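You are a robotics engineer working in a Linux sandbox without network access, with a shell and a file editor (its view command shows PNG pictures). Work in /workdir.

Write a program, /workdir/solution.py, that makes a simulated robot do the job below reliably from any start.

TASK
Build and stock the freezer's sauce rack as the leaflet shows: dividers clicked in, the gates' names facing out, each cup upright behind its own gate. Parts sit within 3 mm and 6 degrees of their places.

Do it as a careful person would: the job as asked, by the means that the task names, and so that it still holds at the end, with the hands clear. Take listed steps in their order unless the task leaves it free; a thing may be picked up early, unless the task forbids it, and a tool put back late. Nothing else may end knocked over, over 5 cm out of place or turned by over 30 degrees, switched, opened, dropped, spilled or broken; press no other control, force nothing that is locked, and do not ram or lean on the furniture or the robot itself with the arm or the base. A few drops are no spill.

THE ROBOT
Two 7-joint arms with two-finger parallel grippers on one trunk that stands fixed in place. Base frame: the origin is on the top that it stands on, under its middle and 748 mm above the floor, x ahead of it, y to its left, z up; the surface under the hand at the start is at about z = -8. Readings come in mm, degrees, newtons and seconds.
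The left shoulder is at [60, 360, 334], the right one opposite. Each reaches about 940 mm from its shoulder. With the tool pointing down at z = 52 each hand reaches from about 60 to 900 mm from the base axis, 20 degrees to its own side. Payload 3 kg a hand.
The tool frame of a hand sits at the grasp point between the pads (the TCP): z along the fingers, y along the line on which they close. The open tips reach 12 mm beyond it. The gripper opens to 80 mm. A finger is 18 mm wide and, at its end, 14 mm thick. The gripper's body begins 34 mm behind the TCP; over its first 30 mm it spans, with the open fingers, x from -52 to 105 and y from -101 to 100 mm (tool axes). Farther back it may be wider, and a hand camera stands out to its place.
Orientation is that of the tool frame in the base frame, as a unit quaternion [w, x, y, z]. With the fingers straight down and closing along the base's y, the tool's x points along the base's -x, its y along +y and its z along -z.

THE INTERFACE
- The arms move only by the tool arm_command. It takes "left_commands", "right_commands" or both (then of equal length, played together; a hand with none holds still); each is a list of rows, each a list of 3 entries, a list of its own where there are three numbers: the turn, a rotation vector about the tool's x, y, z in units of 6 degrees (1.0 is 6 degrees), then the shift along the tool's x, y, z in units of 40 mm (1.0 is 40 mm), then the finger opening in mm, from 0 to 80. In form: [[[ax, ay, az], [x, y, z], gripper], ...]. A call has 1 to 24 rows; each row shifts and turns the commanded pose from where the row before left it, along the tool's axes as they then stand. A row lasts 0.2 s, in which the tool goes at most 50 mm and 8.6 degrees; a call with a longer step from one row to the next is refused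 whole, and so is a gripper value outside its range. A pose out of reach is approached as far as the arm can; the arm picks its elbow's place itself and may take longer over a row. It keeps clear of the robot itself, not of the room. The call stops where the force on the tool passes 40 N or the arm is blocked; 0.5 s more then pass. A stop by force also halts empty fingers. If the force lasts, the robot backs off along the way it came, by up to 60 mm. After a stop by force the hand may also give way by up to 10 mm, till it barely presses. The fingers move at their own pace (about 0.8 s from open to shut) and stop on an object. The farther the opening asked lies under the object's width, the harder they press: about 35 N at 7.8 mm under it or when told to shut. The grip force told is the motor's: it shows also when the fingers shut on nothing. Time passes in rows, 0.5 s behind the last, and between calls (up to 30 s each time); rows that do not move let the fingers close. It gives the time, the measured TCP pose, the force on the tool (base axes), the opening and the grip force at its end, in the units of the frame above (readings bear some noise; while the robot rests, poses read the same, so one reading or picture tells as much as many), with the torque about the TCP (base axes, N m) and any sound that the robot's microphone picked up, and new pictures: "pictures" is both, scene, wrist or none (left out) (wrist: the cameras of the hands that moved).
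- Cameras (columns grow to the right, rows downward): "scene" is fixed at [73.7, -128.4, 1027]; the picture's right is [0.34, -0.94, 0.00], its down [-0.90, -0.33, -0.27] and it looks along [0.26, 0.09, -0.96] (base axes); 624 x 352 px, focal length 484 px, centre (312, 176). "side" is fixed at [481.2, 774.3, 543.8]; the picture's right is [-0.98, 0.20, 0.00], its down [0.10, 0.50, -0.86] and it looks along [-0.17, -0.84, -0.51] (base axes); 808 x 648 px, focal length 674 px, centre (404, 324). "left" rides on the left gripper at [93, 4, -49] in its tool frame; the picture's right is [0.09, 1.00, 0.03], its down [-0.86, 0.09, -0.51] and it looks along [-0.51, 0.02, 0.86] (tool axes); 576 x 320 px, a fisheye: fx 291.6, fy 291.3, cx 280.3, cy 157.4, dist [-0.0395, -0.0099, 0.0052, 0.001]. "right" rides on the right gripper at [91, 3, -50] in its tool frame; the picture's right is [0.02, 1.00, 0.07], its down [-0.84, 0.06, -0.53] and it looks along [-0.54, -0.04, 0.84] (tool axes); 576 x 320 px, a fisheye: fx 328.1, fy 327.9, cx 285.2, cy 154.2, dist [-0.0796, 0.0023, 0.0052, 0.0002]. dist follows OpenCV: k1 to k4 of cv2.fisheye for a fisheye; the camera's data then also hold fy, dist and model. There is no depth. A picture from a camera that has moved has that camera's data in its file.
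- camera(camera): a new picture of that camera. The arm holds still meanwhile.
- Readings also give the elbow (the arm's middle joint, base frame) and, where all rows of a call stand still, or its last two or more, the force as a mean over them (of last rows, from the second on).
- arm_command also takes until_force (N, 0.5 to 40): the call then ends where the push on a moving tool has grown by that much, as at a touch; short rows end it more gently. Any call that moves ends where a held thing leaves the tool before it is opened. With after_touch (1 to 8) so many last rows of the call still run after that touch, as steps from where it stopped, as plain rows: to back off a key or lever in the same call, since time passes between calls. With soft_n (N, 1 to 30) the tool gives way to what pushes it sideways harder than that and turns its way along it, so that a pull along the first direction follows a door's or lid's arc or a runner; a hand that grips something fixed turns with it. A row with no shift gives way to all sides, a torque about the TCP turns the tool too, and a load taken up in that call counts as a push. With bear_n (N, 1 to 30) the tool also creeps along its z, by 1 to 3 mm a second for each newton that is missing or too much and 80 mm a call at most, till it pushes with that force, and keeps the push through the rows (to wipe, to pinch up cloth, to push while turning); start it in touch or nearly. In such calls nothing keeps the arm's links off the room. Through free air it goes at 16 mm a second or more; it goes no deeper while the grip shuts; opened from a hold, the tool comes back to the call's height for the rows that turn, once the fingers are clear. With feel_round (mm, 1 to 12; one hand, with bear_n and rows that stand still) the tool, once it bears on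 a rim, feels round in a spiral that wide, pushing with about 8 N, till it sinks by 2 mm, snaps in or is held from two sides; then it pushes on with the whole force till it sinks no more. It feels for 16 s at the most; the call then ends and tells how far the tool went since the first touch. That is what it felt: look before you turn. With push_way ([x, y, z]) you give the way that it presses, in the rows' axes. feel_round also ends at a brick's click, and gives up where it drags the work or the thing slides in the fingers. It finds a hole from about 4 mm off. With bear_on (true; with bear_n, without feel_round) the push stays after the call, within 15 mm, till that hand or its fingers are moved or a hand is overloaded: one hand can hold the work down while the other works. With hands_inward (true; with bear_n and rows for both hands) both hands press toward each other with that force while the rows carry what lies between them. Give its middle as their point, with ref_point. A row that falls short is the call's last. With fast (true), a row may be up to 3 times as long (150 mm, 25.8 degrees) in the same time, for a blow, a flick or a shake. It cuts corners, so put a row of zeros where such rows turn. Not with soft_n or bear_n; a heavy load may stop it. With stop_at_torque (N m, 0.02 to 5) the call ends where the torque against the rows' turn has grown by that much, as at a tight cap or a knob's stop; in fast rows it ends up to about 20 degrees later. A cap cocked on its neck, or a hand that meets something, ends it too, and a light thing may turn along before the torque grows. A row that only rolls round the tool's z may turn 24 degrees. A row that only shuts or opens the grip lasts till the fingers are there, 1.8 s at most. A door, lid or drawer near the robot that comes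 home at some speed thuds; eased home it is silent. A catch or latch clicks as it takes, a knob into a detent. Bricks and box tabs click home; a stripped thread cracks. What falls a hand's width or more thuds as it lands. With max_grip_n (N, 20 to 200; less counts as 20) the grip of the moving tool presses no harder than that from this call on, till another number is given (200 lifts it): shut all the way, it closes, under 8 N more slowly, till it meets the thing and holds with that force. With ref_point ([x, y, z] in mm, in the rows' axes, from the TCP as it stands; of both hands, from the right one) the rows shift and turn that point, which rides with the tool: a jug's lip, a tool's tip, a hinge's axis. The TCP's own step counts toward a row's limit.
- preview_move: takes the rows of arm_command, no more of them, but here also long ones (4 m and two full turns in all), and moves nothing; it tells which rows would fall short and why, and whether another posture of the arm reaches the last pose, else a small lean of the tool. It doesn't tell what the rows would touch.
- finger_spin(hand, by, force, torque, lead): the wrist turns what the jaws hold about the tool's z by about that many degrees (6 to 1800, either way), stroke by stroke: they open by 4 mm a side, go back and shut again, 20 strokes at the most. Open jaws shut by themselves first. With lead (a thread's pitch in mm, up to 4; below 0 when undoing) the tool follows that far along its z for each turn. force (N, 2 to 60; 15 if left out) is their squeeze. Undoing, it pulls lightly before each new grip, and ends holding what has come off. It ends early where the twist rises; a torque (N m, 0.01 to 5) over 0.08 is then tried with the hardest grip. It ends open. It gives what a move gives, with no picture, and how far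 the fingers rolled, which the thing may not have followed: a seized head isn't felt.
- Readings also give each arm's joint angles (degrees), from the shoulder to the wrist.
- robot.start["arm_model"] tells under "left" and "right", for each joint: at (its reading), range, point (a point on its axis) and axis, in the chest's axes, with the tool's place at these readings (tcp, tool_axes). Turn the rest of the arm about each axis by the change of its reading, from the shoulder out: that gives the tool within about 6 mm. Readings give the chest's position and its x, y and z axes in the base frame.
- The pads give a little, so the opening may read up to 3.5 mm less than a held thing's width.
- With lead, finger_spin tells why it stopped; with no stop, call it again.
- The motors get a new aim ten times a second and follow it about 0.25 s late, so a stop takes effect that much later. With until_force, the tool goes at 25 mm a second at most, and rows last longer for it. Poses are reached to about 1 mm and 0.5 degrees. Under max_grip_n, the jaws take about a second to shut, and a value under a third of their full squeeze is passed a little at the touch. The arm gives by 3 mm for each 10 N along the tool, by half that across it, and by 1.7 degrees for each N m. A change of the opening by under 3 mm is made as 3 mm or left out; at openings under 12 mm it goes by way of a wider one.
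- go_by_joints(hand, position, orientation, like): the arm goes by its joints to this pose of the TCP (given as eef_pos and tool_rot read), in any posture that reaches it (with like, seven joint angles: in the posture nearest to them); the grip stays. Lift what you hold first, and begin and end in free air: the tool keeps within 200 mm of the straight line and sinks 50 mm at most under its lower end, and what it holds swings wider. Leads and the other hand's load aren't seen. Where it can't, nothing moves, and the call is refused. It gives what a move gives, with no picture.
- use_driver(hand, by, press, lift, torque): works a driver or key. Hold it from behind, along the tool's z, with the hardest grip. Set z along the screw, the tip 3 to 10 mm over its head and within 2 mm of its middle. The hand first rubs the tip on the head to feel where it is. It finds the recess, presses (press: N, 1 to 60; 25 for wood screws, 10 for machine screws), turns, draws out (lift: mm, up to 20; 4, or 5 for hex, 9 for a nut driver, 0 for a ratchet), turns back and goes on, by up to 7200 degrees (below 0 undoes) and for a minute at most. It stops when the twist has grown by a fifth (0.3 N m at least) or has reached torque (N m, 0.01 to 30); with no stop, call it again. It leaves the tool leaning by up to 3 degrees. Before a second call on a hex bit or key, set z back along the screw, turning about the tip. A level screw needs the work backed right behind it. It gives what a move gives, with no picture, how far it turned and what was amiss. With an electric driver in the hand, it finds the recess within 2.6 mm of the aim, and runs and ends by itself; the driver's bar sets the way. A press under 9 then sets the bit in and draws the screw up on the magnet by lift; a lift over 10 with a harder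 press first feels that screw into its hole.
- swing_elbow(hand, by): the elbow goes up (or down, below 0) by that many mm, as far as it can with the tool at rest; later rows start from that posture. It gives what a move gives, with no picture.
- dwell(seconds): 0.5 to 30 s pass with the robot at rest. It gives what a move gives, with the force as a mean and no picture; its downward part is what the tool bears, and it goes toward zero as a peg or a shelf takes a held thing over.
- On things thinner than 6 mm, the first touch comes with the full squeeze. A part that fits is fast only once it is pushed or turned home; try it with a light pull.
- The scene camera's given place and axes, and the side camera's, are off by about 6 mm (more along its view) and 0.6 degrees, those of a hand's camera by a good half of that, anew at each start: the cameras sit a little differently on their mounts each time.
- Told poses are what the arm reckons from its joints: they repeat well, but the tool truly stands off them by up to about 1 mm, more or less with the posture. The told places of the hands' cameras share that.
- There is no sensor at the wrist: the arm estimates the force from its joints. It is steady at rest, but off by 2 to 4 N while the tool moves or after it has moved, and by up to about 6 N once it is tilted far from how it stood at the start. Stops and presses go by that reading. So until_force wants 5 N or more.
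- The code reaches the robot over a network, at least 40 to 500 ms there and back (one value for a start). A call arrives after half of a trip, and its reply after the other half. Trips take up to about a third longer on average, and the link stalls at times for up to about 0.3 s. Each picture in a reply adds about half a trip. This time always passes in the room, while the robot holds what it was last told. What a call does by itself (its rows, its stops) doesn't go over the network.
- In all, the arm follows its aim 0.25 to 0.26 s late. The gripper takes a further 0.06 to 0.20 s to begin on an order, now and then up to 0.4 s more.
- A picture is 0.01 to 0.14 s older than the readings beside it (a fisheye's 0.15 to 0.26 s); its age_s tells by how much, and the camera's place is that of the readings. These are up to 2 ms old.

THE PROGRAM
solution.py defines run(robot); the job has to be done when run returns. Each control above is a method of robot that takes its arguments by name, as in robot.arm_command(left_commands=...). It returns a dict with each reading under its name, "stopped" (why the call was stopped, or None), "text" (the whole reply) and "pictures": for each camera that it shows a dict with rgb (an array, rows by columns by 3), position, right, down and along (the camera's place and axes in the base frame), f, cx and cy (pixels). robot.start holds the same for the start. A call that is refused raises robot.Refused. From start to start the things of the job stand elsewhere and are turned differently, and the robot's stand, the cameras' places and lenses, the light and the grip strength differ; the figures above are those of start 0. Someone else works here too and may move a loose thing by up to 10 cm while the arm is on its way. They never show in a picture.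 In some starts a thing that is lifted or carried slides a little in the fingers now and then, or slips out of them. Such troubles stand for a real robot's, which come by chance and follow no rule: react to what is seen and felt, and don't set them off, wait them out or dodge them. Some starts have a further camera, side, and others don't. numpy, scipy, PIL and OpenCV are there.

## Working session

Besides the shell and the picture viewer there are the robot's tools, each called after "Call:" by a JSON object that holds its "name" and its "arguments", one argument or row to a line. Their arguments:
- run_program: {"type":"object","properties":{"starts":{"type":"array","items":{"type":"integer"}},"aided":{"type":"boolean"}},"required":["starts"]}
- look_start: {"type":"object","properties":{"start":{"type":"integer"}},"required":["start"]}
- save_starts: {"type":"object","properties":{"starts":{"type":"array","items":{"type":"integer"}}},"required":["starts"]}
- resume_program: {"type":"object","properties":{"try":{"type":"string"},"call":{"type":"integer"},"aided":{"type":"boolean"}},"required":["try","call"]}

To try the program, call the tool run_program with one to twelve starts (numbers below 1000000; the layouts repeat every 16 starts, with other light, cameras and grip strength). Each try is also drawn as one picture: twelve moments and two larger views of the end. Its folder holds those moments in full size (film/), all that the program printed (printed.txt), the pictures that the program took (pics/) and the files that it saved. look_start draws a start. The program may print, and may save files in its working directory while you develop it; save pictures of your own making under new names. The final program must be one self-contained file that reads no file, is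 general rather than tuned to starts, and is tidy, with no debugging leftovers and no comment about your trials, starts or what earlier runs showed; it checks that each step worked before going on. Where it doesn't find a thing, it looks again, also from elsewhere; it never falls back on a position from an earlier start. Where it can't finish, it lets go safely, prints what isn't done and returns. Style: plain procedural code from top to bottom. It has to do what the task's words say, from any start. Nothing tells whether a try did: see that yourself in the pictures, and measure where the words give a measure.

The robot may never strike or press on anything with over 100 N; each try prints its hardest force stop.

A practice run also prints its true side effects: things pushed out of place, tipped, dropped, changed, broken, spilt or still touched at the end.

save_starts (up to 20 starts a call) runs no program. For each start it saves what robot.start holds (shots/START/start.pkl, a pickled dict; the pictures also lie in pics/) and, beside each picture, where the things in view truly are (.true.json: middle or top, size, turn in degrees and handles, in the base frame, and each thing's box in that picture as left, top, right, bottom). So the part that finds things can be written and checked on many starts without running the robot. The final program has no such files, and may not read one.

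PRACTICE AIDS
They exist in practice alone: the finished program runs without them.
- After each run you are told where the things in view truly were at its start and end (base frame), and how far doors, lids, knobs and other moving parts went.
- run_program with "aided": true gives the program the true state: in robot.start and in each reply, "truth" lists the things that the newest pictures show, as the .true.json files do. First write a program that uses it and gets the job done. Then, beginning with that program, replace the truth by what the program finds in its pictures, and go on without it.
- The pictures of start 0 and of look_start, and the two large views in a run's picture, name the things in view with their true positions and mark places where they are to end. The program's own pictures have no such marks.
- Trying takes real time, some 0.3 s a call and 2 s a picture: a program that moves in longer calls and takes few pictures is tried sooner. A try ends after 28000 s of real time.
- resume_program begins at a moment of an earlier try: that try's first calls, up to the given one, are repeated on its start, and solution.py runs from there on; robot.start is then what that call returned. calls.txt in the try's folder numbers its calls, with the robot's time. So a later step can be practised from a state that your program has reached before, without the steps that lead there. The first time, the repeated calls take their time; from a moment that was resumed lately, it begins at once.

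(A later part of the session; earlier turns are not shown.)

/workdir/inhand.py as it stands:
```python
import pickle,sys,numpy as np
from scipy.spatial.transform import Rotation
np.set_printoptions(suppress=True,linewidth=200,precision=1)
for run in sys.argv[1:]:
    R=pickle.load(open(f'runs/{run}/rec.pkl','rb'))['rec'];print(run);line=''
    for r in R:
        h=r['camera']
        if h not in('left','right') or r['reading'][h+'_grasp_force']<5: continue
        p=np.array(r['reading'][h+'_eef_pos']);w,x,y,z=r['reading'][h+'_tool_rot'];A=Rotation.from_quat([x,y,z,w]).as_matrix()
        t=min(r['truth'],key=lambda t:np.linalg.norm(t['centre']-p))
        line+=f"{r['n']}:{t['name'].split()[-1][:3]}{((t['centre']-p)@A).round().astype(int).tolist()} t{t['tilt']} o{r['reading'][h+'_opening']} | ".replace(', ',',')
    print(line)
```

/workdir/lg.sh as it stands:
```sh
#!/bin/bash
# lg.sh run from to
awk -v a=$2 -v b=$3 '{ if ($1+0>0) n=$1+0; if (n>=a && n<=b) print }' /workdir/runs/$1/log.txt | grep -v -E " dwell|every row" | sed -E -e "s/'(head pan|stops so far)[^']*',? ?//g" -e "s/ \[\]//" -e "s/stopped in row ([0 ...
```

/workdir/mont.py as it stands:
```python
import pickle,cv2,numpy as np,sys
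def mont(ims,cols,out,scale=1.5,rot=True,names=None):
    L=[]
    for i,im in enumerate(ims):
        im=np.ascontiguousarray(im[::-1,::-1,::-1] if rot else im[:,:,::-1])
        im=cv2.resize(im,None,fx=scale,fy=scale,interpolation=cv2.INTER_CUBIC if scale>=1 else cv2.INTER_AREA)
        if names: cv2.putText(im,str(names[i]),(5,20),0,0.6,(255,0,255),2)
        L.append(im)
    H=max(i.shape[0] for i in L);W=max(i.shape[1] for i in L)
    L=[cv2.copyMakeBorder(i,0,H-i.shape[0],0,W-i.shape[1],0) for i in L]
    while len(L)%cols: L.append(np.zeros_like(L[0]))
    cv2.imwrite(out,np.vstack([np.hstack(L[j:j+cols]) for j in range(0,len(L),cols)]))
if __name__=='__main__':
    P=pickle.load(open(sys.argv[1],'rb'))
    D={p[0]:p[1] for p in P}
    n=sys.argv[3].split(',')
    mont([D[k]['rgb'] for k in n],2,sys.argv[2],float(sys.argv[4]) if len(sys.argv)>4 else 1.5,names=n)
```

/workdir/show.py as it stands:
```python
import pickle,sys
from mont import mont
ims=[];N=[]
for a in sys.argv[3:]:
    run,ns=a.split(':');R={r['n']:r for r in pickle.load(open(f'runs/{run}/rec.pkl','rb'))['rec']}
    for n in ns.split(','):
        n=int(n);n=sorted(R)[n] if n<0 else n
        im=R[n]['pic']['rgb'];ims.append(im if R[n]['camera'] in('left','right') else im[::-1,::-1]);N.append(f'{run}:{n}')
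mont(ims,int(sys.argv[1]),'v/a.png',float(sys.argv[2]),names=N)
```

Call:
{"name": "run_program", "arguments": {
  "starts": [1,2,3,4,6,7,8,9,12,13],
  "aided": true
}}

```text
start 1: the program ran to its end; ended at 304 s after 243 calls; force stops 0; side effects: none; picture: runs/010_start1/film.png
truly, at the start (base frame, mm): red marinara gate middle [537.0, -186.0, 16.0], turned 94.0 degrees; black back stop middle [474.0, -113.0, 24.0], turned 94.0 degrees; red marinara cup middle [264.0, -252.0, 12.0], turned -65.0 degrees; red marinara cup middle [336.0, -342.0, 12.0], turned -37.0 degrees; red marinara cup middle [257.0, -161.0, 12.0], turned -100.0 degrees; yellow alfredo gate middle [485.0, -267.0, 16.0], turned -86.0 degrees; black back stop middle [479.0, -190.0, 24.0], turned 95.0 degrees; yellow alfredo cup middle [372.0, -234.0, 12.0], turned 87.0 degrees; green pesto gate middle [531.0, -109.0, 16.0], turned -83.0 degrees; black back stop middle [543.0, -263.0, 24.0], turned -86.0 degrees; green pesto cup middle [244.0, -355.0, 12.0], turned -21.0 degrees; green pesto cup middle [167.0, -58.0, 12.0], turned -91.0 degrees; white divider middle [331.0, 358.0, 16.0], turned 101.0 degrees; white divider middle [340.0, 314.0, 16.0], turned 101.0 degrees; white divider middle [348.0, 271.0, 16.0], turned 101.0 degrees; white divider middle [357.0, 227.0, 16.0], turned 101.0 degrees
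truly, at the end (base frame, mm): red marinara gate middle [240.0, 89.0, 16.0], turned -78.0 degrees; black back stop middle [474.0, -113.0, 24.0], turned 94.0 degrees; red marinara cup middle [264.0, -252.0, 12.0], turned -65.0 degrees; red marinara cup middle [257.0, -161.0, 12.0], turned -100.0 degrees; yellow alfredo gate middle [253.0, 27.0, 16.0], turned -78.0 degrees; black back stop middle [479.0, -190.0, 24.0], turned 95.0 degrees; yellow alfredo cup middle [372.0, -234.0, 12.0], turned 87.0 degrees; green pesto gate middle [531.0, -109.0, 16.0], turned -83.0 degrees; black back stop middle [543.0, -263.0, 24.0], turned -86.0 degrees; green pesto cup middle [244.0, -355.0, 12.0], turned -21.0 degrees; green pesto cup middle [167.0, -58.0, 12.0], turned -91.0 degrees; white divider middle [327.0, 140.0, 16.0], turned 102.0 degrees; white divider middle [339.0, 77.0, 16.0], turned 102.0 degrees; white divider middle [352.0, 15.0, 16.0], turned 102.0 degrees; white divider middle [365.0, -47.0, 16.0], turned 101.0 degrees; slotted rack deck middle [346.0, 46.0, -2.0], turned -78.0 degrees
Not done: a gate is out of reach 240

start 2: the program ran to its end; ended at 242 s after 195 calls; force stops 0; side effects: the hand isn't clear of lane divider0; picture: runs/010_start2/film.png
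truly, at the start (base frame, mm): red marinara gate middle [465.0, -225.0, 23.0], turned -77.0 degrees; black back stop middle [521.0, -211.0, 30.0], turned -77.0 degrees; red marinara cup middle [280.0, -287.0, 18.0], turned -70.0 degrees; red marinara cup middle [354.0, -168.0, 18.0], turned 26.0 degrees; red marinara cup middle [223.0, -248.0, 18.0], turned -97.0 degrees; yellow alfredo gate middle [503.0, -138.0, 23.0], turned -76.0 degrees; black back stop middle [448.0, -151.0, 30.0], turned 103.0 degrees; yellow alfredo cup middle [132.0, -147.0, 18.0], turned -71.0 degrees; green pesto gate middle [483.0, -299.0, 23.0], turned -77.0 degrees; black back stop middle [538.0, -285.0, 30.0], turned 103.0 degrees; green pesto cup middle [137.0, -72.0, 18.0], turned -104.0 degrees; green pesto cup middle [256.0, -125.0, 18.0], turned -101.0 degrees; white divider middle [267.0, 379.0, 23.0], turned 103.0 degrees; white divider middle [276.0, 337.0, 23.0], turned 102.0 degrees; white divider middle [286.0, 294.0, 23.0], turned 103.0 degrees; white divider middle [296.0, 252.0, 23.0], turned 103.0 degrees
truly, at the end (base frame, mm): red marinara gate middle [465.0, -225.0, 23.0], turned -77.0 degrees; black back stop middle [521.0, -211.0, 30.0], turned -77.0 degrees; red marinara cup middle [280.0, -287.0, 18.0], turned -70.0 degrees; red marinara cup middle [354.0, -168.0, 18.0], turned 26.0 degrees; red marinara cup middle [223.0, -248.0, 18.0], turned -97.0 degrees; yellow alfredo gate middle [503.0, -138.0, 23.0], turned -76.0 degrees; black back stop middle [448.0, -151.0, 30.0], turned 103.0 degrees; yellow alfredo cup middle [132.0, -147.0, 18.0], turned -71.0 degrees; green pesto gate middle [483.0, -299.0, 23.0], turned -77.0 degrees; black back stop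 middle [538.0, -285.0, 30.0], turned 103.0 degrees; green pesto cup middle [137.0, -72.0, 18.0], turned -104.0 degrees; green pesto cup middle [256.0, -125.0, 18.0], turned -101.0 degrees; white divider middle [267.0, 380.0, 23.0], turned 103.0 degrees; white divider middle [329.0, 113.0, 22.0], turned -83.0 degrees; white divider middle [336.0, 51.0, 22.0], turned -83.0 degrees; white divider middle [344.0, -11.0, 22.0], turned -83.0 degrees
Not done: touched 186

start 3: the program ran to its end; ended at 292 s after 231 calls; force stops 0; side effects: none; picture: runs/010_start3/film.png
truly, at the start (base frame, mm): red marinara gate middle [432.0, -465.0, 16.0], turned 94.0 degrees; black back stop middle [364.0, -315.0, 23.0], turned -86.0 degrees; red marinara cup middle [198.0, -294.0, 11.0], turned -92.0 degrees; red marinara cup middle [154.0, -199.0, 11.0], turned -98.0 degrees; red marinara cup middle [193.0, -529.0, 11.0], turned -2.0 degrees; yellow alfredo gate middle [375.0, -469.0, 16.0], turned 94.0 degrees; black back stop middle [427.0, -388.0, 23.0], turned 94.0 degrees; yellow alfredo cup middle [278.0, -299.0, 11.0], turned -93.0 degrees; green pesto gate middle [370.0, -392.0, 16.0], turned 94.0 degrees; black back stop middle [422.0, -311.0, 23.0], turned -86.0 degrees; green pesto cup middle [252.0, -363.0, 11.0], turned -96.0 degrees; green pesto cup middle [256.0, -468.0, 11.0], turned 122.0 degrees; white divider middle [365.0, 248.0, 15.0], turned 104.0 degrees; white divider middle [376.0, 205.0, 15.0], turned 104.0 degrees; white divider middle [386.0, 162.0, 15.0], turned 104.0 degrees; white divider middle [397.0, 118.0, 15.0], turned 104.0 degrees
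truly, at the end (base frame, mm): red marinara gate middle [259.0, -17.0, 15.0], turned -107.0 degrees; black back stop middle [364.0, -315.0, 23.0], turned -86.0 degrees; red marinara cup middle [198.0, -294.0, 11.0], turned -92.0 degrees; red marinara cup middle [154.0, -199.0, 11.0], turned -98.0 degrees; red marinara cup middle [193.0, -529.0, 11.0], turned -2.0 degrees; yellow alfredo gate middle [374.0, -469.0, 16.0], turned 94.0 degrees; black back stop middle [427.0, -388.0, 23.0], turned 94.0 degrees; yellow alfredo cup middle [278.0, -299.0, 11.0], turned -93.0 degrees; green pesto gate middle [370.0, -392.0, 16.0], turned 94.0 degrees; black back stop middle [422.0, -311.0, 23.0], turned -86.0 degrees; green pesto cup middle [252.0, -363.0, 11.0], turned -96.0 degrees; green pesto cup middle [256.0, -468.0, 11.0], turned 122.0 degrees; white divider middle [359.0, -13.0, 15.0], turned 74.0 degrees; white divider middle [341.0, -74.0, 15.0], turned 74.0 degrees; white divider middle [324.0, -135.0, 15.0], turned 74.0 degrees; white divider middle [306.0, -196.0, 15.0], turned 74.0 degrees
Not done: lost at lift 228

start 4: the program ran to its end; ended at 245 s after 166 calls; force stops 0; side effects: none; picture: runs/010_start4/film.png
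truly, at the start (base frame, mm): red marinara gate middle [511.0, -137.0, 17.0], turned 107.0 degrees; black back stop middle [455.0, -154.0, 24.0], turned -73.0 degrees; red marinara cup middle [346.0, -148.0, 12.0], turned -52.0 degrees; red marinara cup middle [179.0, -185.0, 12.0], turned -74.0 degrees; red marinara cup middle [373.0, -352.0, 12.0], turned -111.0 degrees; yellow alfredo gate middle [477.0, -229.0, 17.0], turned 106.0 degrees; black back stop middle [534.0, -212.0, 24.0], turned -70.0 degrees; yellow alfredo cup middle [392.0, -217.0, 12.0], turned 76.0 degrees; green pesto gate middle [556.0, -287.0, 17.0], turned -70.0 degrees; black back stop middle [500.0, -304.0, 24.0], turned -77.0 degrees; green pesto cup middle [223.0, -271.0, 12.0], turned -50.0 degrees; green pesto cup middle [231.0, -370.0, 12.0], turned -161.0 degrees; white divider middle [260.0, 346.0, 16.0], turned 142.0 degrees; white divider middle [296.0, 319.0, 16.0], turned 142.0 degrees; white divider middle [331.0, 291.0, 16.0], turned 142.0 degrees; white divider middle [367.0, 264.0, 16.0], turned 142.0 degrees
truly, at the end (base frame, mm): red marinara gate middle [511.0, -137.0, 17.0], turned 107.0 degrees; black back stop middle [455.0, -154.0, 24.0], turned -73.0 degrees; red marinara cup middle [346.0, -148.0, 12.0], turned -52.0 degrees; red marinara cup middle [179.0, -185.0, 12.0], turned -74.0 degrees; red marinara cup middle [373.0, -352.0, 12.0], turned -111.0 degrees; yellow alfredo gate middle [477.0, -229.0, 17.0], turned 106.0 degrees; black back stop middle [534.0, -212.0, 24.0], turned -70.0 degrees; yellow alfredo cup middle [392.0, -217.0, 12.0], turned 76.0 degrees; green pesto gate middle [556.0, -287.0, 17.0], turned -70.0 degrees; black back stop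 middle [500.0, -304.0, 24.0], turned -77.0 degrees; green pesto cup middle [223.0, -271.0, 12.0], turned -50.0 degrees; green pesto cup middle [231.0, -370.0, 12.0], turned -161.0 degrees; white divider middle [260.0, 347.0, 16.0], turned 142.0 degrees; white divider middle [281.0, 329.0, 9.0], turned -38.0 degrees; white divider middle [348.0, -7.0, 16.0], turned -81.0 degrees; white divider middle [359.0, -71.0, 16.0], turned 100.0 degrees
Not done: lost at lift 161

start 6: the program ran to its end; ended at 379 s after 280 calls; force stops 0; side effects: none; picture: runs/010_start6/film.png
truly, at the start (base frame, mm): red marinara gate middle [562.0, -234.0, 25.0], turned -108.0 degrees; black back stop middle [586.0, -160.0, 32.0], turned 72.0 degrees; red marinara cup middle [292.0, -227.0, 20.0], turned -78.0 degrees; red marinara cup middle [186.0, -79.0, 20.0], turned -41.0 degrees; red marinara cup middle [360.0, -143.0, 20.0], turned -33.0 degrees; yellow alfredo gate middle [483.0, -290.0, 25.0], turned -108.0 degrees; black back stop middle [530.0, -142.0, 32.0], turned 72.0 degrees; yellow alfredo cup middle [230.0, -261.0, 20.0], turned 4.0 degrees; green pesto gate middle [506.0, -216.0, 25.0], turned -108.0 degrees; black back stop middle [538.0, -308.0, 32.0], turned 72.0 degrees; green pesto cup middle [365.0, -216.0, 20.0], turned -95.0 degrees; green pesto cup middle [323.0, -347.0, 20.0], turned 36.0 degrees; white divider middle [288.0, 373.0, 24.0], turned 116.0 degrees; white divider middle [307.0, 332.0, 24.0], turned 116.0 degrees; white divider middle [327.0, 292.0, 24.0], turned 116.0 degrees; white divider middle [347.0, 252.0, 24.0], turned 116.0 degrees
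truly, at the end (base frame, mm): red marinara gate middle [245.0, 62.0, 24.0], turned -80.0 degrees; black back stop middle [586.0, -160.0, 32.0], turned 72.0 degrees; red marinara cup middle [292.0, -227.0, 20.0], turned -78.0 degrees; red marinara cup middle [186.0, -79.0, 20.0], turned -41.0 degrees; red marinara cup middle [360.0, -143.0, 20.0], turned -33.0 degrees; yellow alfredo gate middle [257.0, -1.0, 24.0], turned -80.0 degrees; black back stop middle [530.0, -142.0, 32.0], turned 72.0 degrees; yellow alfredo cup middle [230.0, -261.0, 20.0], turned 4.0 degrees; green pesto gate middle [268.0, -64.0, 24.0], turned -80.0 degrees; black back stop middle [538.0, -308.0, 32.0], turned 72.0 degrees; green pesto cup middle [365.0, -216.0, 20.0], turned -95.0 degrees; green pesto cup middle [323.0, -347.0, 20.0], turned 36.0 degrees; white divider middle [333.0, 110.0, 24.0], turned -80.0 degrees; white divider middle [345.0, 47.0, 24.0], turned -80.0 degrees; white divider middle [356.0, -16.0, 24.0], turned 100.0 degrees; white divider middle [368.0, -79.0, 24.0], turned 100.0 degrees
Not done: a stop is out of reach 273

start 7: the program ran to its end; ended at 265 s after 201 calls; force stops 0; side effects: none; picture: runs/010_start7/film.png
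truly, at the start (base frame, mm): red marinara gate middle [428.0, -341.0, 18.0], turned 97.0 degrees; black back stop middle [476.0, -260.0, 25.0], turned 97.0 degrees; red marinara cup middle [288.0, -259.0, 14.0], turned -80.0 degrees; red marinara cup middle [236.0, -359.0, 14.0], turned -83.0 degrees; red marinara cup middle [150.0, -478.0, 14.0], turned 105.0 degrees; yellow alfredo gate middle [493.0, -409.0, 18.0], turned 97.0 degrees; black back stop middle [484.0, -334.0, 25.0], turned 97.0 degrees; yellow alfredo cup middle [284.0, -458.0, 14.0], turned 23.0 degrees; green pesto gate middle [420.0, -266.0, 18.0], turned -83.0 degrees; black back stop middle [437.0, -415.0, 25.0], turned 97.0 degrees; green pesto cup middle [342.0, -359.0, 14.0], turned -93.0 degrees; green pesto cup middle [198.0, -275.0, 14.0], turned -106.0 degrees; white divider middle [305.0, 277.0, 18.0], turned 91.0 degrees; white divider middle [306.0, 234.0, 18.0], turned 91.0 degrees; white divider middle [307.0, 191.0, 18.0], turned 91.0 degrees; white divider middle [307.0, 148.0, 18.0], turned 91.0 degrees
truly, at the end (base frame, mm): red marinara gate middle [428.0, -341.0, 18.0], turned 97.0 degrees; black back stop middle [476.0, -260.0, 25.0], turned 97.0 degrees; red marinara cup middle [288.0, -259.0, 14.0], turned -80.0 degrees; red marinara cup middle [236.0, -359.0, 14.0], turned -83.0 degrees; red marinara cup middle [150.0, -478.0, 14.0], turned 105.0 degrees; yellow alfredo gate middle [493.0, -409.0, 18.0], turned 97.0 degrees; black back stop middle [484.0, -334.0, 25.0], turned 97.0 degrees; yellow alfredo cup middle [284.0, -458.0, 14.0], turned 23.0 degrees; green pesto gate middle [420.0, -266.0, 18.0], turned -83.0 degrees; black back stop middle [437.0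, -415.0, 25.0], turned 97.0 degrees; green pesto cup middle [342.0, -359.0, 14.0], turned -93.0 degrees; green pesto cup middle [198.0, -275.0, 14.0], turned -106.0 degrees; white divider middle [335.0, 4.0, 17.0], turned -90.0 degrees; white divider middle [334.0, -58.0, 17.0], turned 89.0 degrees; white divider middle [334.0, -120.0, 17.0], turned 89.0 degrees; white divider middle [333.0, -182.0, 17.0], turned 89.0 degrees
Not done: a gate is out of reach 196

start 8: the program ran to its end; ended at 325 s after 212 calls; force stops 0; side effects: none; picture: runs/010_start8/film.png
truly, at the start (base frame, mm): red marinara gate middle [485.0, -246.0, 16.0], turned 115.0 degrees; black back stop middle [517.0, -315.0, 23.0], turned -65.0 degrees; red marinara cup middle [288.0, -364.0, 11.0], turned -95.0 degrees; red marinara cup middle [283.0, -469.0, 11.0], turned -131.0 degrees; red marinara cup middle [214.0, -404.0, 11.0], turned -54.0 degrees; yellow alfredo gate middle [549.0, -384.0, 16.0], turned 115.0 degrees; black back stop middle [569.0, -291.0, 23.0], turned -65.0 degrees; yellow alfredo cup middle [447.0, -312.0, 11.0], turned -14.0 degrees; green pesto gate middle [537.0, -222.0, 16.0], turned -65.0 degrees; black back stop middle [601.0, -360.0, 23.0], turned 115.0 degrees; green pesto cup middle [185.0, -267.0, 11.0], turned -76.0 degrees; green pesto cup middle [312.0, -277.0, 11.0], turned -95.0 degrees; white divider middle [274.0, 310.0, 15.0], turned 100.0 degrees; white divider middle [282.0, 267.0, 15.0], turned 100.0 degrees; white divider middle [290.0, 224.0, 15.0], turned 100.0 degrees; white divider middle [297.0, 181.0, 15.0], turned 100.0 degrees
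truly, at the end (base frame, mm): red marinara gate middle [485.0, -246.0, 16.0], turned 115.0 degrees; black back stop middle [517.0, -315.0, 23.0], turned -65.0 degrees; red marinara cup middle [288.0, -364.0, 11.0], turned -95.0 degrees; red marinara cup middle [283.0, -469.0, 11.0], turned -131.0 degrees; red marinara cup middle [214.0, -404.0, 11.0], turned -54.0 degrees; yellow alfredo gate middle [549.0, -384.0, 16.0], turned 115.0 degrees; black back stop middle [569.0, -291.0, 23.0], turned -65.0 degrees; yellow alfredo cup middle [447.0, -312.0, 11.0], turned -14.0 degrees; green pesto gate middle [537.0, -222.0, 16.0], turned -65.0 degrees; black back stop middle [601.0, -360.0, 23.0], turned 115.0 degrees; green pesto cup middle [185.0, -267.0, 11.0], turned -76.0 degrees; green pesto cup middle [312.0, -277.0, 11.0], turned -95.0 degrees; white divider middle [326.0, 38.0, 15.0], turned -82.0 degrees; white divider middle [335.0, -24.0, 15.0], turned -81.0 degrees; white divider middle [344.0, -86.0, 15.0], turned -82.0 degrees; white divider middle [354.0, -148.0, 15.0], turned 98.0 degrees
Not done: a gate is out of reach 204

start 9: the program ran to its end; ended at 585 s after 484 calls; force stops 0; side effects: none; picture: runs/010_start9/film.png
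truly, at the start (base frame, mm): red marinara gate middle [479.0, -176.0, 24.0], turned -83.0 degrees; black back stop middle [440.0, -340.0, 31.0], turned -87.0 degrees; red marinara cup middle [337.0, -266.0, 19.0], turned 36.0 degrees; red marinara cup middle [333.0, -191.0, 19.0], turned -119.0 degrees; red marinara cup middle [299.0, -400.0, 19.0], turned -156.0 degrees; yellow alfredo gate middle [430.0, -262.0, 24.0], turned -86.0 degrees; black back stop middle [420.0, -183.0, 31.0], turned -83.0 degrees; yellow alfredo cup middle [197.0, -332.0, 19.0], turned -91.0 degrees; green pesto gate middle [489.0, -254.0, 24.0], turned -82.0 degrees; black back stop middle [499.0, -333.0, 31.0], turned 97.0 degrees; green pesto cup middle [263.0, -213.0, 19.0], turned -56.0 degrees; green pesto cup middle [170.0, -114.0, 19.0], turned -83.0 degrees; white divider middle [396.0, 371.0, 23.0], turned 73.0 degrees; white divider middle [382.0, 327.0, 23.0], turned 73.0 degrees; white divider middle [368.0, 284.0, 23.0], turned 73.0 degrees; white divider middle [355.0, 240.0, 23.0], turned 73.0 degrees
truly, at the end (base frame, mm): red marinara gate middle [227.0, 46.0, 23.0], turned -84.0 degrees; black back stop middle [404.0, 66.0, 31.0], turned -84.0 degrees; red marinara cup middle [259.0, 49.0, 33.0], turned 56.0 degrees; red marinara cup middle [316.0, 56.0, 33.0], turned -39.0 degrees; red marinara cup middle [373.0, 62.0, 33.0], turned -76.0 degrees; yellow alfredo gate middle [234.0, -18.0, 23.0], turned -84.0 degrees; black back stop middle [297.0, -11.0, 31.0], turned -83.0 degrees; yellow alfredo cup middle [197.0, -332.0, 19.0], turned -91.0 degrees; green pesto gate middle [241.0, -83.0, 23.0], turned -83.0 degrees; black back stop middle [361.0, -70.0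, 31.0], turned 96.0 degrees; green pesto cup middle [273.0, -80.0, 33.0], turned -46.0 degrees; green pesto cup middle [331.0, -74.0, 33.0], turned -4.0 degrees; white divider middle [319.0, 89.0, 23.0], turned 97.0 degrees; white divider middle [327.0, 24.0, 23.0], turned 97.0 degrees; white divider middle [334.0, -41.0, 23.0], turned 96.0 degrees; white divider middle [341.0, -105.0, 23.0], turned 96.0 degrees
cup out of reach
cup out of reach
cup out of reach

start 12: the program ran to its end; ended at 625 s after 476 calls; force stops 1, the hardest at 40 N; side effects: none; picture: runs/010_start12/film.png
truly, at the start (base frame, mm): red marinara gate middle [451.0, -243.0, 22.0], turned 104.0 degrees; black back stop middle [524.0, -303.0, 29.0], turned 106.0 degrees; red marinara cup middle [185.0, -329.0, 17.0], turned -62.0 degrees; red marinara cup middle [160.0, -121.0, 17.0], turned -109.0 degrees; red marinara cup middle [280.0, -392.0, 17.0], turned -46.0 degrees; yellow alfredo gate middle [487.0, -156.0, 22.0], turned 101.0 degrees; black back stop middle [469.0, -317.0, 29.0], turned 104.0 degrees; yellow alfredo cup middle [324.0, -162.0, 17.0], turned -81.0 degrees; green pesto gate middle [506.0, -229.0, 22.0], turned -73.0 degrees; black back stop middle [432.0, -169.0, 29.0], turned 104.0 degrees; green pesto cup middle [251.0, -239.0, 17.0], turned -105.0 degrees; green pesto cup middle [340.0, -261.0, 17.0], turned -60.0 degrees; white divider middle [360.0, 359.0, 21.0], turned 55.0 degrees; white divider middle [335.0, 323.0, 21.0], turned 55.0 degrees; white divider middle [310.0, 288.0, 21.0], turned 55.0 degrees; white divider middle [285.0, 252.0, 21.0], turned 55.0 degrees
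truly, at the end (base frame, mm): red marinara gate middle [243.0, 60.0, 21.0], turned -81.0 degrees; black back stop middle [411.0, 87.0, 29.0], turned 99.0 degrees; red marinara cup middle [185.0, -329.0, 17.0], turned -62.0 degrees; red marinara cup middle [160.0, -121.0, 17.0], turned -109.0 degrees; red marinara cup middle [280.0, -392.0, 17.0], turned -46.0 degrees; yellow alfredo gate middle [252.0, -2.0, 21.0], turned -81.0 degrees; black back stop middle [312.0, 8.0, 29.0], turned 99.0 degrees; yellow alfredo cup middle [282.0, 3.0, 30.0], turned -7.0 degrees; green pesto gate middle [262.0, -64.0, 21.0], turned -81.0 degrees; black back stop middle [377.0, -46.0, 29.0], turned 99.0 degrees; green pesto cup middle [292.0, -60.0, 30.0], turned -95.0 degrees; green pesto cup middle [346.0, -51.0, 30.0], turned 10.0 degrees; white divider middle [329.0, 105.0, 21.0], turned 99.0 degrees; white divider middle [339.0, 44.0, 21.0], turned 99.0 degrees; white divider middle [349.0, -18.0, 21.0], turned -81.0 degrees; white divider middle [359.0, -80.0, 21.0], turned -81.0 degrees
touched cup 412
cup out of reach
cup out of reach
cup out of reach
cup out of reach
cup out of reach
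cup out of reach
cup out of reach
cup out of reach
cup out of reach

start 13: the program ran to its end; ended at 406 s after 282 calls; force stops 1, the hardest at 40 N; side effects: the hand isn't clear of lane divider0; picture: runs/010_start13/film.png
truly, at the start (base frame, mm): red marinara gate middle [533.0, -256.0, 24.0], turned -73.0 degrees; black back stop middle [453.0, -198.0, 32.0], turned 107.0 degrees; red marinara cup middle [357.0, -162.0, 19.0], turned 115.0 degrees; red marinara cup middle [129.0, -168.0, 19.0], turned -101.0 degrees; red marinara cup middle [421.0, -363.0, 19.0], turned -67.0 degrees; yellow alfredo gate middle [557.0, -332.0, 24.0], turned 107.0 degrees; black back stop middle [476.0, -274.0, 32.0], turned -73.0 degrees; yellow alfredo cup middle [305.0, -416.0, 19.0], turned -82.0 degrees; green pesto gate middle [510.0, -180.0, 24.0], turned -76.0 degrees; black back stop middle [500.0, -350.0, 32.0], turned 110.0 degrees; green pesto cup middle [178.0, -307.0, 19.0], turned 140.0 degrees; green pesto cup middle [368.0, -277.0, 19.0], turned -83.0 degrees; white divider middle [301.0, 356.0, 24.0], turned 98.0 degrees; white divider middle [308.0, 311.0, 24.0], turned 98.0 degrees; white divider middle [314.0, 265.0, 24.0], turned 98.0 degrees; white divider middle [321.0, 220.0, 24.0], turned 98.0 degrees
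truly, at the end (base frame, mm): red marinara gate middle [533.0, -256.0, 24.0], turned -73.0 degrees; black back stop middle [453.0, -198.0, 32.0], turned 107.0 degrees; red marinara cup middle [357.0, -162.0, 19.0], turned 115.0 degrees; red marinara cup middle [129.0, -168.0, 19.0], turned -101.0 degrees; red marinara cup middle [421.0, -363.0, 19.0], turned -67.0 degrees; yellow alfredo gate middle [557.0, -332.0, 24.0], turned 107.0 degrees; black back stop middle [476.0, -274.0, 32.0], turned -73.0 degrees; yellow alfredo cup middle [305.0, -416.0, 19.0], turned -82.0 degrees; green pesto gate middle [510.0, -180.0, 24.0], turned -76.0 degrees; black back stop middle [500.0, -350.0, 32.0], turned 110.0 degrees; green pesto cup middle [178.0, -307.0, 19.0], turned 140.0 degrees; green pesto cup middle [368.0, -277.0, 19.0], turned -83.0 degrees; white divider middle [300.0, 73.0, 16.0], turned 105.0 degrees; white divider middle [308.0, 35.0, 23.0], turned -75.0 degrees; white divider middle [325.0, -29.0, 23.0], turned 105.0 degrees; white divider middle [342.0, -92.0, 23.0], turned 105.0 degrees
Not done: not in 275
```

```bash
cd /workdir; export W=150; echo 1; ./lg.sh 010_start1 238 241 q | head; echo 6; ./lg.sh 010_start6 268 274 q| head -8; echo 7; ./lg.sh 010_start7 190 197 q| head -8; echo 8; ./lg.sh 010_start8 198 205 q| head -8; echo 2;  ./lg.sh 010_start2 176 187 q; echo 3;  ./lg.sh 010_start3 216 228 q; echo 4;  ./lg.sh 010_start4 148 161 q; tail -qn1 runs/010*/log.txt | cut -c1-50
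```

```text
1
238 302.2 arm r fit_panel [253.3,26.4,106.3] F [0.3,0.0,-2.7] o 11.9 0.1 q [38,8,24,150,-8,22,-33] 
240 camera right fit_panel
PRINT Not done: a gate is out of reach 240
241 camera scene truth<find_cups
6
268 371.2 arm r fit_panel [268.5,-64.6,37.8] F [-1.0,-2.8,9.2] o 3.9 38.7 q [46,14,6,160,-15,6,-34] 
269 372.1 arm r fit_panel [268.6,-64.6,37.8] F [0.0,-0.8,4.4] o 3.9 38.6 q [45,14,6,160,-15,6,-35] 
270 373.8 arm r fit_panel [268.7,-64.5,36.9] F [0.4,1.1,0.0] o 12.1 0.0 q [46,15,6,160,-15,5,-34] 
271 376.0 arm r fit_panel [268.6,-64.3,115.0] F [0.3,0.9,0.1] o 12.1 0.0 q [38,-3,17,163,3,20,-48] 
273 camera right fit_panel
PRINT Not done: a stop is out of reach 273
274 camera scene truth<find_cups
7
190 257.9 arm l lower_till_touch<feel_into_slots [335.5,3.5,32.0] F [3.4,-0.3,2.9] o 3.7 36.1 q [39,23,10,144,-17,13,64] ["TOUCH
191 259.6 arm l fit_panel [335.7,3.6,30.8] F [-0.7,4.6,18.2] o 3.7 36.2 q [40,23,10,144,-17,13,64] ['heard: snap']
192 260.6 arm l fit_panel [335.7,3.6,30.8] F [2.7,0.5,4.6] o 3.7 36.0 q [40,23,10,144,-17,13,64] 
193 261.7 arm l fit_panel [335.7,3.7,29.6] F [3.3,-1.5,1.0] o 11.6 0.0 q [40,23,9,144,-17,13,64] 
194 263.1 arm l fit_panel [334.6,3.9,104.2] F [2.0,-0.7,1.0] o 11.6 0.1 q [34,10,17,147,-8,23,57] 
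196 camera left fit_panel
PRINT Not done: a gate is out of reach 196
197 camera scene truth<find_cups
8
198 314.4 arm l lower_till_touch<feel_into_slots [327.0,37.0,28.6] F [-3.3,-0.5,1.3] o 3.9 33.7 q [36,21,10,150,-20,10,73] ["TOUCH
199 316.2 arm l fit_panel [326.4,37.3,27.7] F [-6.0,3.6,17.3] o 3.9 33.5 q [37,21,10,150,-20,10,74] ['heard: snap']
200 317.5 arm l fit_panel [326.4,37.4,27.7] F [-2.9,-0.4,2.6] o 3.9 34.1 q [37,21,10,150,-20,10,74] 
201 319.2 arm l fit_panel [326.0,37.6,26.3] F [-1.0,0.2,-0.2] o 11.8 0.0 q [37,21,9,150,-20,10,74] 
202 320.9 arm l fit_panel [325.8,38.1,103.4] F [-2.1,-0.3,-0.5] o 11.8 0.0 q [29,6,20,153,-6,21,64] 
204 camera left fit_panel
PRINT Not done: a gate is out of reach 204
205 camera scene truth<find_cups
2
176 camera left fit_panel
177 231.8 arm l approach<pick_panel [329.1,113.2,109.8] F [1.4,0.1,-2.2] o 17.9 0.1 q [28,-2,15,163,1,19,49] 
178 233.8 go_ l approach<pick_panel [386.9,105.0,111.5] F [-1.3,1.7,-1.5] o 17.9 0.1 q [40,4,-7,158,-41,8,22] 
179 237.1 go_ l approach<pick_panel [266.5,379.4,110.9] F [1.4,0.5,-1.9] o 17.9 0.0 q [81,15,-99,163,-141,-24,-42] 
182 camera left pick_panel
183 240.0 arm l pick_panel [267.3,378.7,60.3] F [-1.0,1.0,-2.4] o 17.9 0.0 q [34,13,-56,166,-125,-12,-63] 
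184 240.7 arm l pick_panel [267.3,378.7,60.8] F [-1.2,0.7,-2.8] o 17.9 0.0 q [33,12,-56,166,-125,-12,-64] ["stopped in row 1 (left hand): the arm was 
186 camera left pick_panel
PRINT Not done: touched 186
187 camera scene truth<find_cups
3
216 camera right fit_panel
217 279.6 arm r approach<pick_panel [259.8,-17.8,105.5] F [0.8,-0.9,-1.6] o 17.8 0.0 q [32,4,27,157,-5,20,-10] 
218 282.1 go_ r approach<pick_panel [374.9,-469.3,104.9] F [0.0,0.6,-1.0] o 17.8 0.0 q [-24,-4,5,165,23,25,45] 
221 camera right pick_panel
222 284.8 arm r pick_panel [375.5,-469.3,54.9] F [-0.3,-0.8,-0.5] o 17.8 0.1 q [-24,8,7,162,33,16,37] 
223 286.4 arm r pick_panel [375.1,-469.6,29.7] F [0.5,0.3,-0.4] o 17.8 0.0 q [-26,14,9,160,38,12,32] 
224 287.6 arm r pick_panel [375.1,-469.5,29.7] F [0.5,0.3,-0.4] o 3.7 36.1 q [-26,14,9,160,38,11,32] 
225 289.1 arm r pick_panel [375.1,-469.5,45.3] F [0.8,-0.7,-1.3] o 3.7 36.3 q [-24,10,7,162,35,14,35] 
226 290.3 arm r pick_panel [375.1,-469.0,95.8] F [0.6,-0.7,-1.7] o 0.0 28.6 q [-23,-2,4,164,24,23,44] ['stopped in row 4 (right hand): the held thing 
228 camera right fit_panel
PRINT Not done: lost at lift 228
4
148 camera left fit_panel
149 226.6 arm l approach<pick_panel [346.9,-7.3,105.6] F [0.2,1.6,-0.5] o 17.9 0.0 q [33,12,17,144,-9,25,-112] 
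150 229.3 go_ l approach<pick_panel [450.7,137.8,109.0] F [-1.1,-0.4,-0.6] o 17.9 0.1 q [-12,14,48,150,67,0,-93] 
151 232.1 go_ l approach<pick_panel [296.1,319.4,105.9] F [0.0,-0.7,0.4] o 17.9 0.1 q [-58,15,79,157,142,-24,-72] 
154 camera left pick_panel
155 235.8 arm l pick_panel [295.9,318.8,54.4] F [-1.0,1.1,0.4] o 17.9 0.1 q [-25,17,50,161,121,-15,-46] 
156 237.6 arm l pick_panel [295.7,318.7,29.3] F [-0.7,-0.5,-0.3] o 17.9 0.1 q [8,16,20,162,113,-6,-34] 
157 238.8 arm l pick_panel [295.8,318.7,29.4] F [-0.6,-0.3,0.2] o 3.8 42.2 q [8,16,20,162,113,-6,-34] 
158 240.4 arm l pick_panel [295.4,318.9,44.9] F [-1.7,-0.4,-0.7] o 3.8 41.7 q [-17,17,44,162,115,-13,-38] 
159 242.0 arm l pick_panel [295.6,319.3,96.3] F [-1.5,0.4,-1.0] o 0.0 32.7 q [-53,16,76,158,137,-23,-66] ['stopped in row 4 (left hand): the held thin
161 camera left fit_panel
PRINT Not done: lost at lift 161
real 223.39504027366638 cpu 3.618963756 {'origin':
real 480.62066650390625 cpu 9.881228334 {'origin':
real 322.5402100086212 cpu 3.88570315 {'origin': a
real 177.6221625804901 cpu 4.237043793 {'origin': 
real 216.12494683265686 cpu 3.628473151 {'origin':
real 163.05966973304749 cpu 3.348079526 {'origin':
real 284.0758099555969 cpu 4.497912926 {'origin': 
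real 186.8227298259735 cpu 3.870392818 {'origin': 
real 225.26572847366333 cpu 3.9935441750000003 {'o
real 458.81308221817017 cpu 9.483908393999998 {'or
```

```bash
cd /workdir; python3 show.py 3 0.9 010_start2:186,-2 010_start3:228 010_start4:161,-2 010_start13:-2
```

```text
(no output)
```

View /workdir/v/a.png

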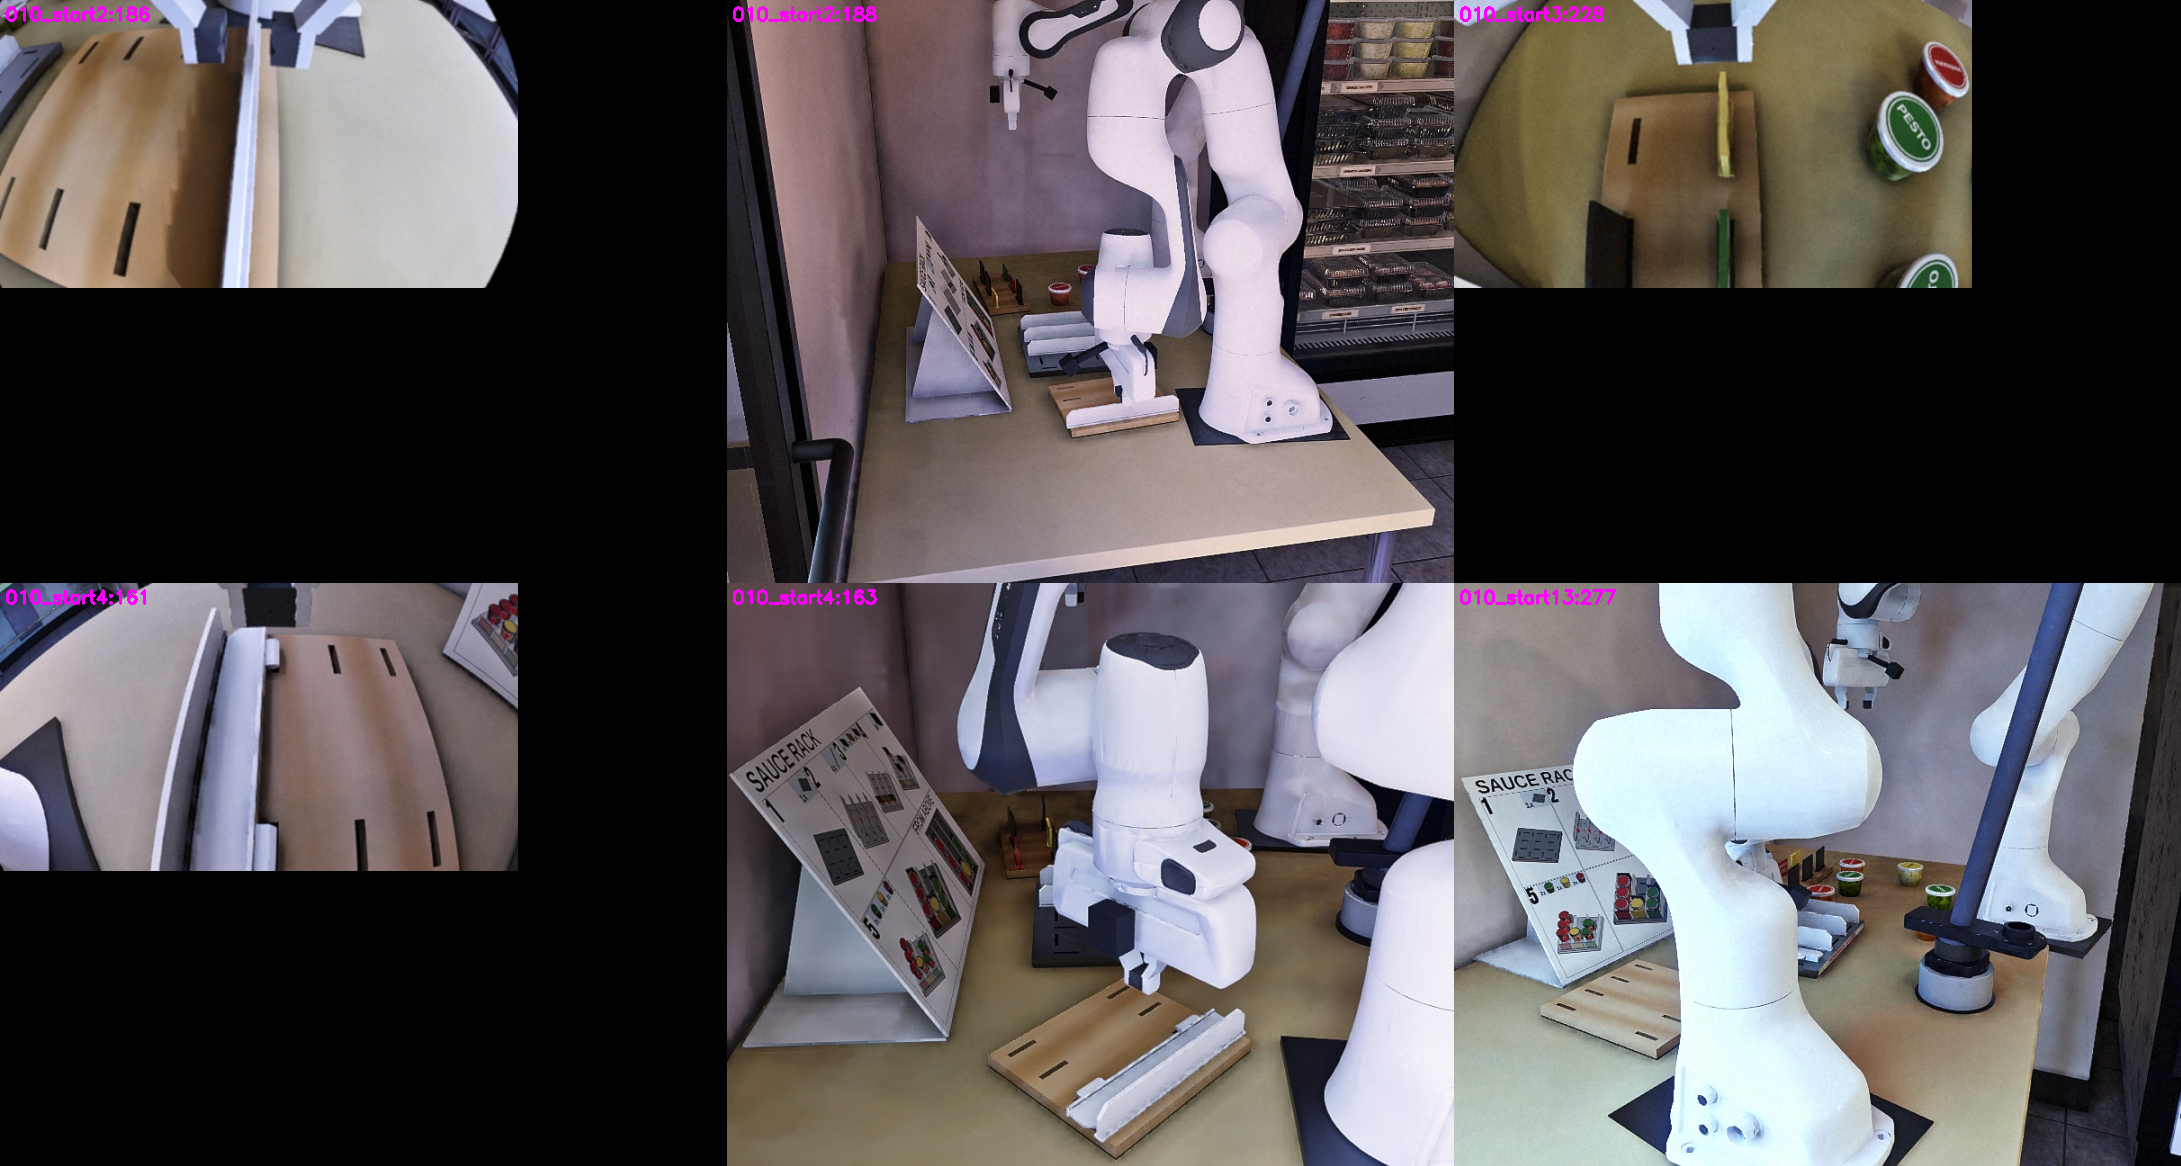

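```bash
cd /workdir; sed -i -e "s/-e 's\/, \/,\/g'/-e 's\/, \/,\/g' -e 's\/<[a-z_<>]+\/\/'/" lg.sh; export W=135; python3 inhand.py 010_start13 010_start8 010_start6 010_start4 010_start9 010_start12| sed 's/ t0//g'; echo 13; grep -n "camera left fit_panel" runs/010_start13/log.txt | tail -3; grep -c lower_till runs/010*/log.txt; echo 12; ./lg.sh 010_start12 406 413 q; grep -h "40 N" runs/010*/log.txt | cut -c1-120;  grep -h REFUSED runs/010*/log.txt | sed -E 's/.*(\[.*\]).*/\1/' | awk 'NR%12==1' | tr '\n' ' '
```

```text
010_start13
109:div[3,-1,13] o3.9 | 113:div[3,0,14] o3.9 | 205:div[-3,0,14] o3.9 | 209:div[-2,0,14] o3.9 | 230:div[-2,0,14] o3.9 | 237:div[-2,0,14] o3.9 | 267:div[-3,0,14] o3.9 | 273:div[-3,0,14] o3.9 | 
010_start8
109:div[-4,0,12] o3.9 | 113:div[-3,0,11] o3.9 | 134:div[0,0,13] o3.9 | 141:div[0,1,12] o3.9 | 162:div[1,0,12] o3.9 | 168:div[0,1,12] o3.9 | 189:div[0,0,13] o3.9 | 196:div[0,1,12] o3.9 | 
010_start6
108:div[-2,0,13] o3.9 | 112:div[-3,0,13] o3.9 | 132:div[-6,0,13] o3.9 | 136:div[-5,0,12] o3.9 | 157:div[1,0,13] o3.9 | 164:div[0,0,13] o3.9 | 185:div[-1,-1,14] o3.9 | 192:div[0,-1,13] o3.9 | 213:gat[0,0,14] o3.9 | 217:gat[0,-1,14] o3.9 | 237:gat[0,0,14] o3.9 | 241:gat[1,0,14] o3.9 | 261:gat[-1,0,15] o3.9 | 265:gat[0,0,14] o3.9 | 
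010_start4
108:div[0,0,14] o3.8 | 112:div[0,0,14] o3.8 | 133:div[0,-1,13] o3.8 | 140:div[0,0,14] o3.8 | 161:div[1,18,87] t95 o0.0 | 
010_start9
106:div[-2,1,14] o4.0 | 110:div[-2,0,14] o4.0 | 130:div[-3,0,13] o4.0 | 134:div[-2,0,13] o4.0 | 154:div[-3,0,13] o4.0 | 158:div[-2,0,14] o4.0 | 178:div[0,0,13] o4.0 | 182:div[0,1,13] o4.0 | 203:gat[0,0,14] o4.0 | 207:gat[-1,0,15] o4.0 | 227:gat[0,0,14] o4.0 | 231:gat[0,-1,14] o4.0 | 251:gat[0,-1,13] o4.0 | 255:gat[0,-1,14] o4.0 | 275:sto[0,0,21] o4.0 | 279:sto[-1,0,21] o4.0 | 299:sto[0,-1,22] o4.0 | 303:sto[0,-2,21] o4.0 | 323:sto[-1,0,22] o4.0 | 327:sto[-2,0,22] o4.0 | 362:cup[0,0,24] o52.5 | 386:cup[0,-1,25] o52.3 | 410:cup[0,0,26] o52.3 | 434:cup[0,0,25] o52.5 | 463:cup[0,0,25] o52.3 | 
010_start12
108:div[-1,1,13] o3.9 | 114:div[1,0,12] o3.9 | 135:div[0,0,14] o3.9 | 142:div[1,0,12] o3.9 | 162:div[-5,0,11] o3.9 | 166:div[-4,2,11] o3.9 | 186:div[-3,-1,13] o3.9 | 190:div[-3,0,13] o3.9 | 211:gat[0,0,13] o3.9 | 215:gat[0,0,13] o3.9 | 235:gat[1,0,13] o3.9 | 239:gat[1,0,13] o3.9 | 268:gat[1,0,13] o3.9 | 272:gat[1,0,13] o3.9 | 292:sto[0,0,21] o3.9 | 296:sto[0,0,20] o3.9 | 316:sto[0,-1,21] o3.9 | 320:sto[0,0,20] o3.9 | 340:sto[1,0,20] o3.9 | 344:sto[0,0,21] o3.9 | 370:cup[0,0,23] o50.4 | 394:cup[0,0,25] o50.4 | 431:cup[1,0,25] o50.4 | 
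13
216:254 camera left fit_panel
227:267 camera left fit_panel
234:273 camera left fit_panel
runs/010_start1/log.txt:12
runs/010_start12/log.txt:29
runs/010_start13/log.txt:89
runs/010_start2/log.txt:6
runs/010_start3/log.txt:10
runs/010_start4/log.txt:4
runs/010_start6/log.txt:14
runs/010_start7/log.txt:8
runs/010_start8/log.txt:8
runs/010_start9/log.txt:20
12
406 557.3 go_ l approach [555.5,89.3,293.0] F [-0.4,1.2,-1.2] o 67.5 0.1 q [19,5,11,118,-6,58,-8] 
407 559.2 go_ l approach [339.7,-260.9,121.0] F [0.6,1.0,-1.3] o 67.5 0.1 q [55,38,13,96,-11,47,-8] 
410 camera left stock_cup
411 562.5 arm l stock_cup [339.4,-261.0,55.9] F [-0.1,0.7,-1.4] o 67.5 0.1 q [56,45,11,95,-13,41,-8] 
412 564.2 arm l stock_cup [340.1,-261.5,49.4] F [-0.2,-0.3,-1.5] o 67.5 0.0 q [56,46,11,94,-13,41,-8] ["TOUCH
PRINT touched cup 412
413 565.8 arm l stock_cup [339.8,-260.3,120.1] F [0.4,1.7,-1.5] o 67.5 0.0 q [54,38,13,96,-11,46,-8] 
372 512.1 arm l stock_cup<<genexpr> [282.5, 2.3, 55.8] F [-0.1, 0.8, -1.2] o 50.4 17.5 q [46, 16, 9, 151, -11, 14, 55] [
274 400.6 arm l lower_till_touch<feel_into_slots<fit_panel [290.7, 98.1, 67.6] F [0.1, 1.0, -0.6] o 3.4 0.0 q [46, 7, 3,
[ 42.  19.  13. 131.  -9.  31.  71.] [ -4.  -2.  35. 161.  54.   2.  51.] [ 30.   7.  19. 153.  -6.  21.  63.] 
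```

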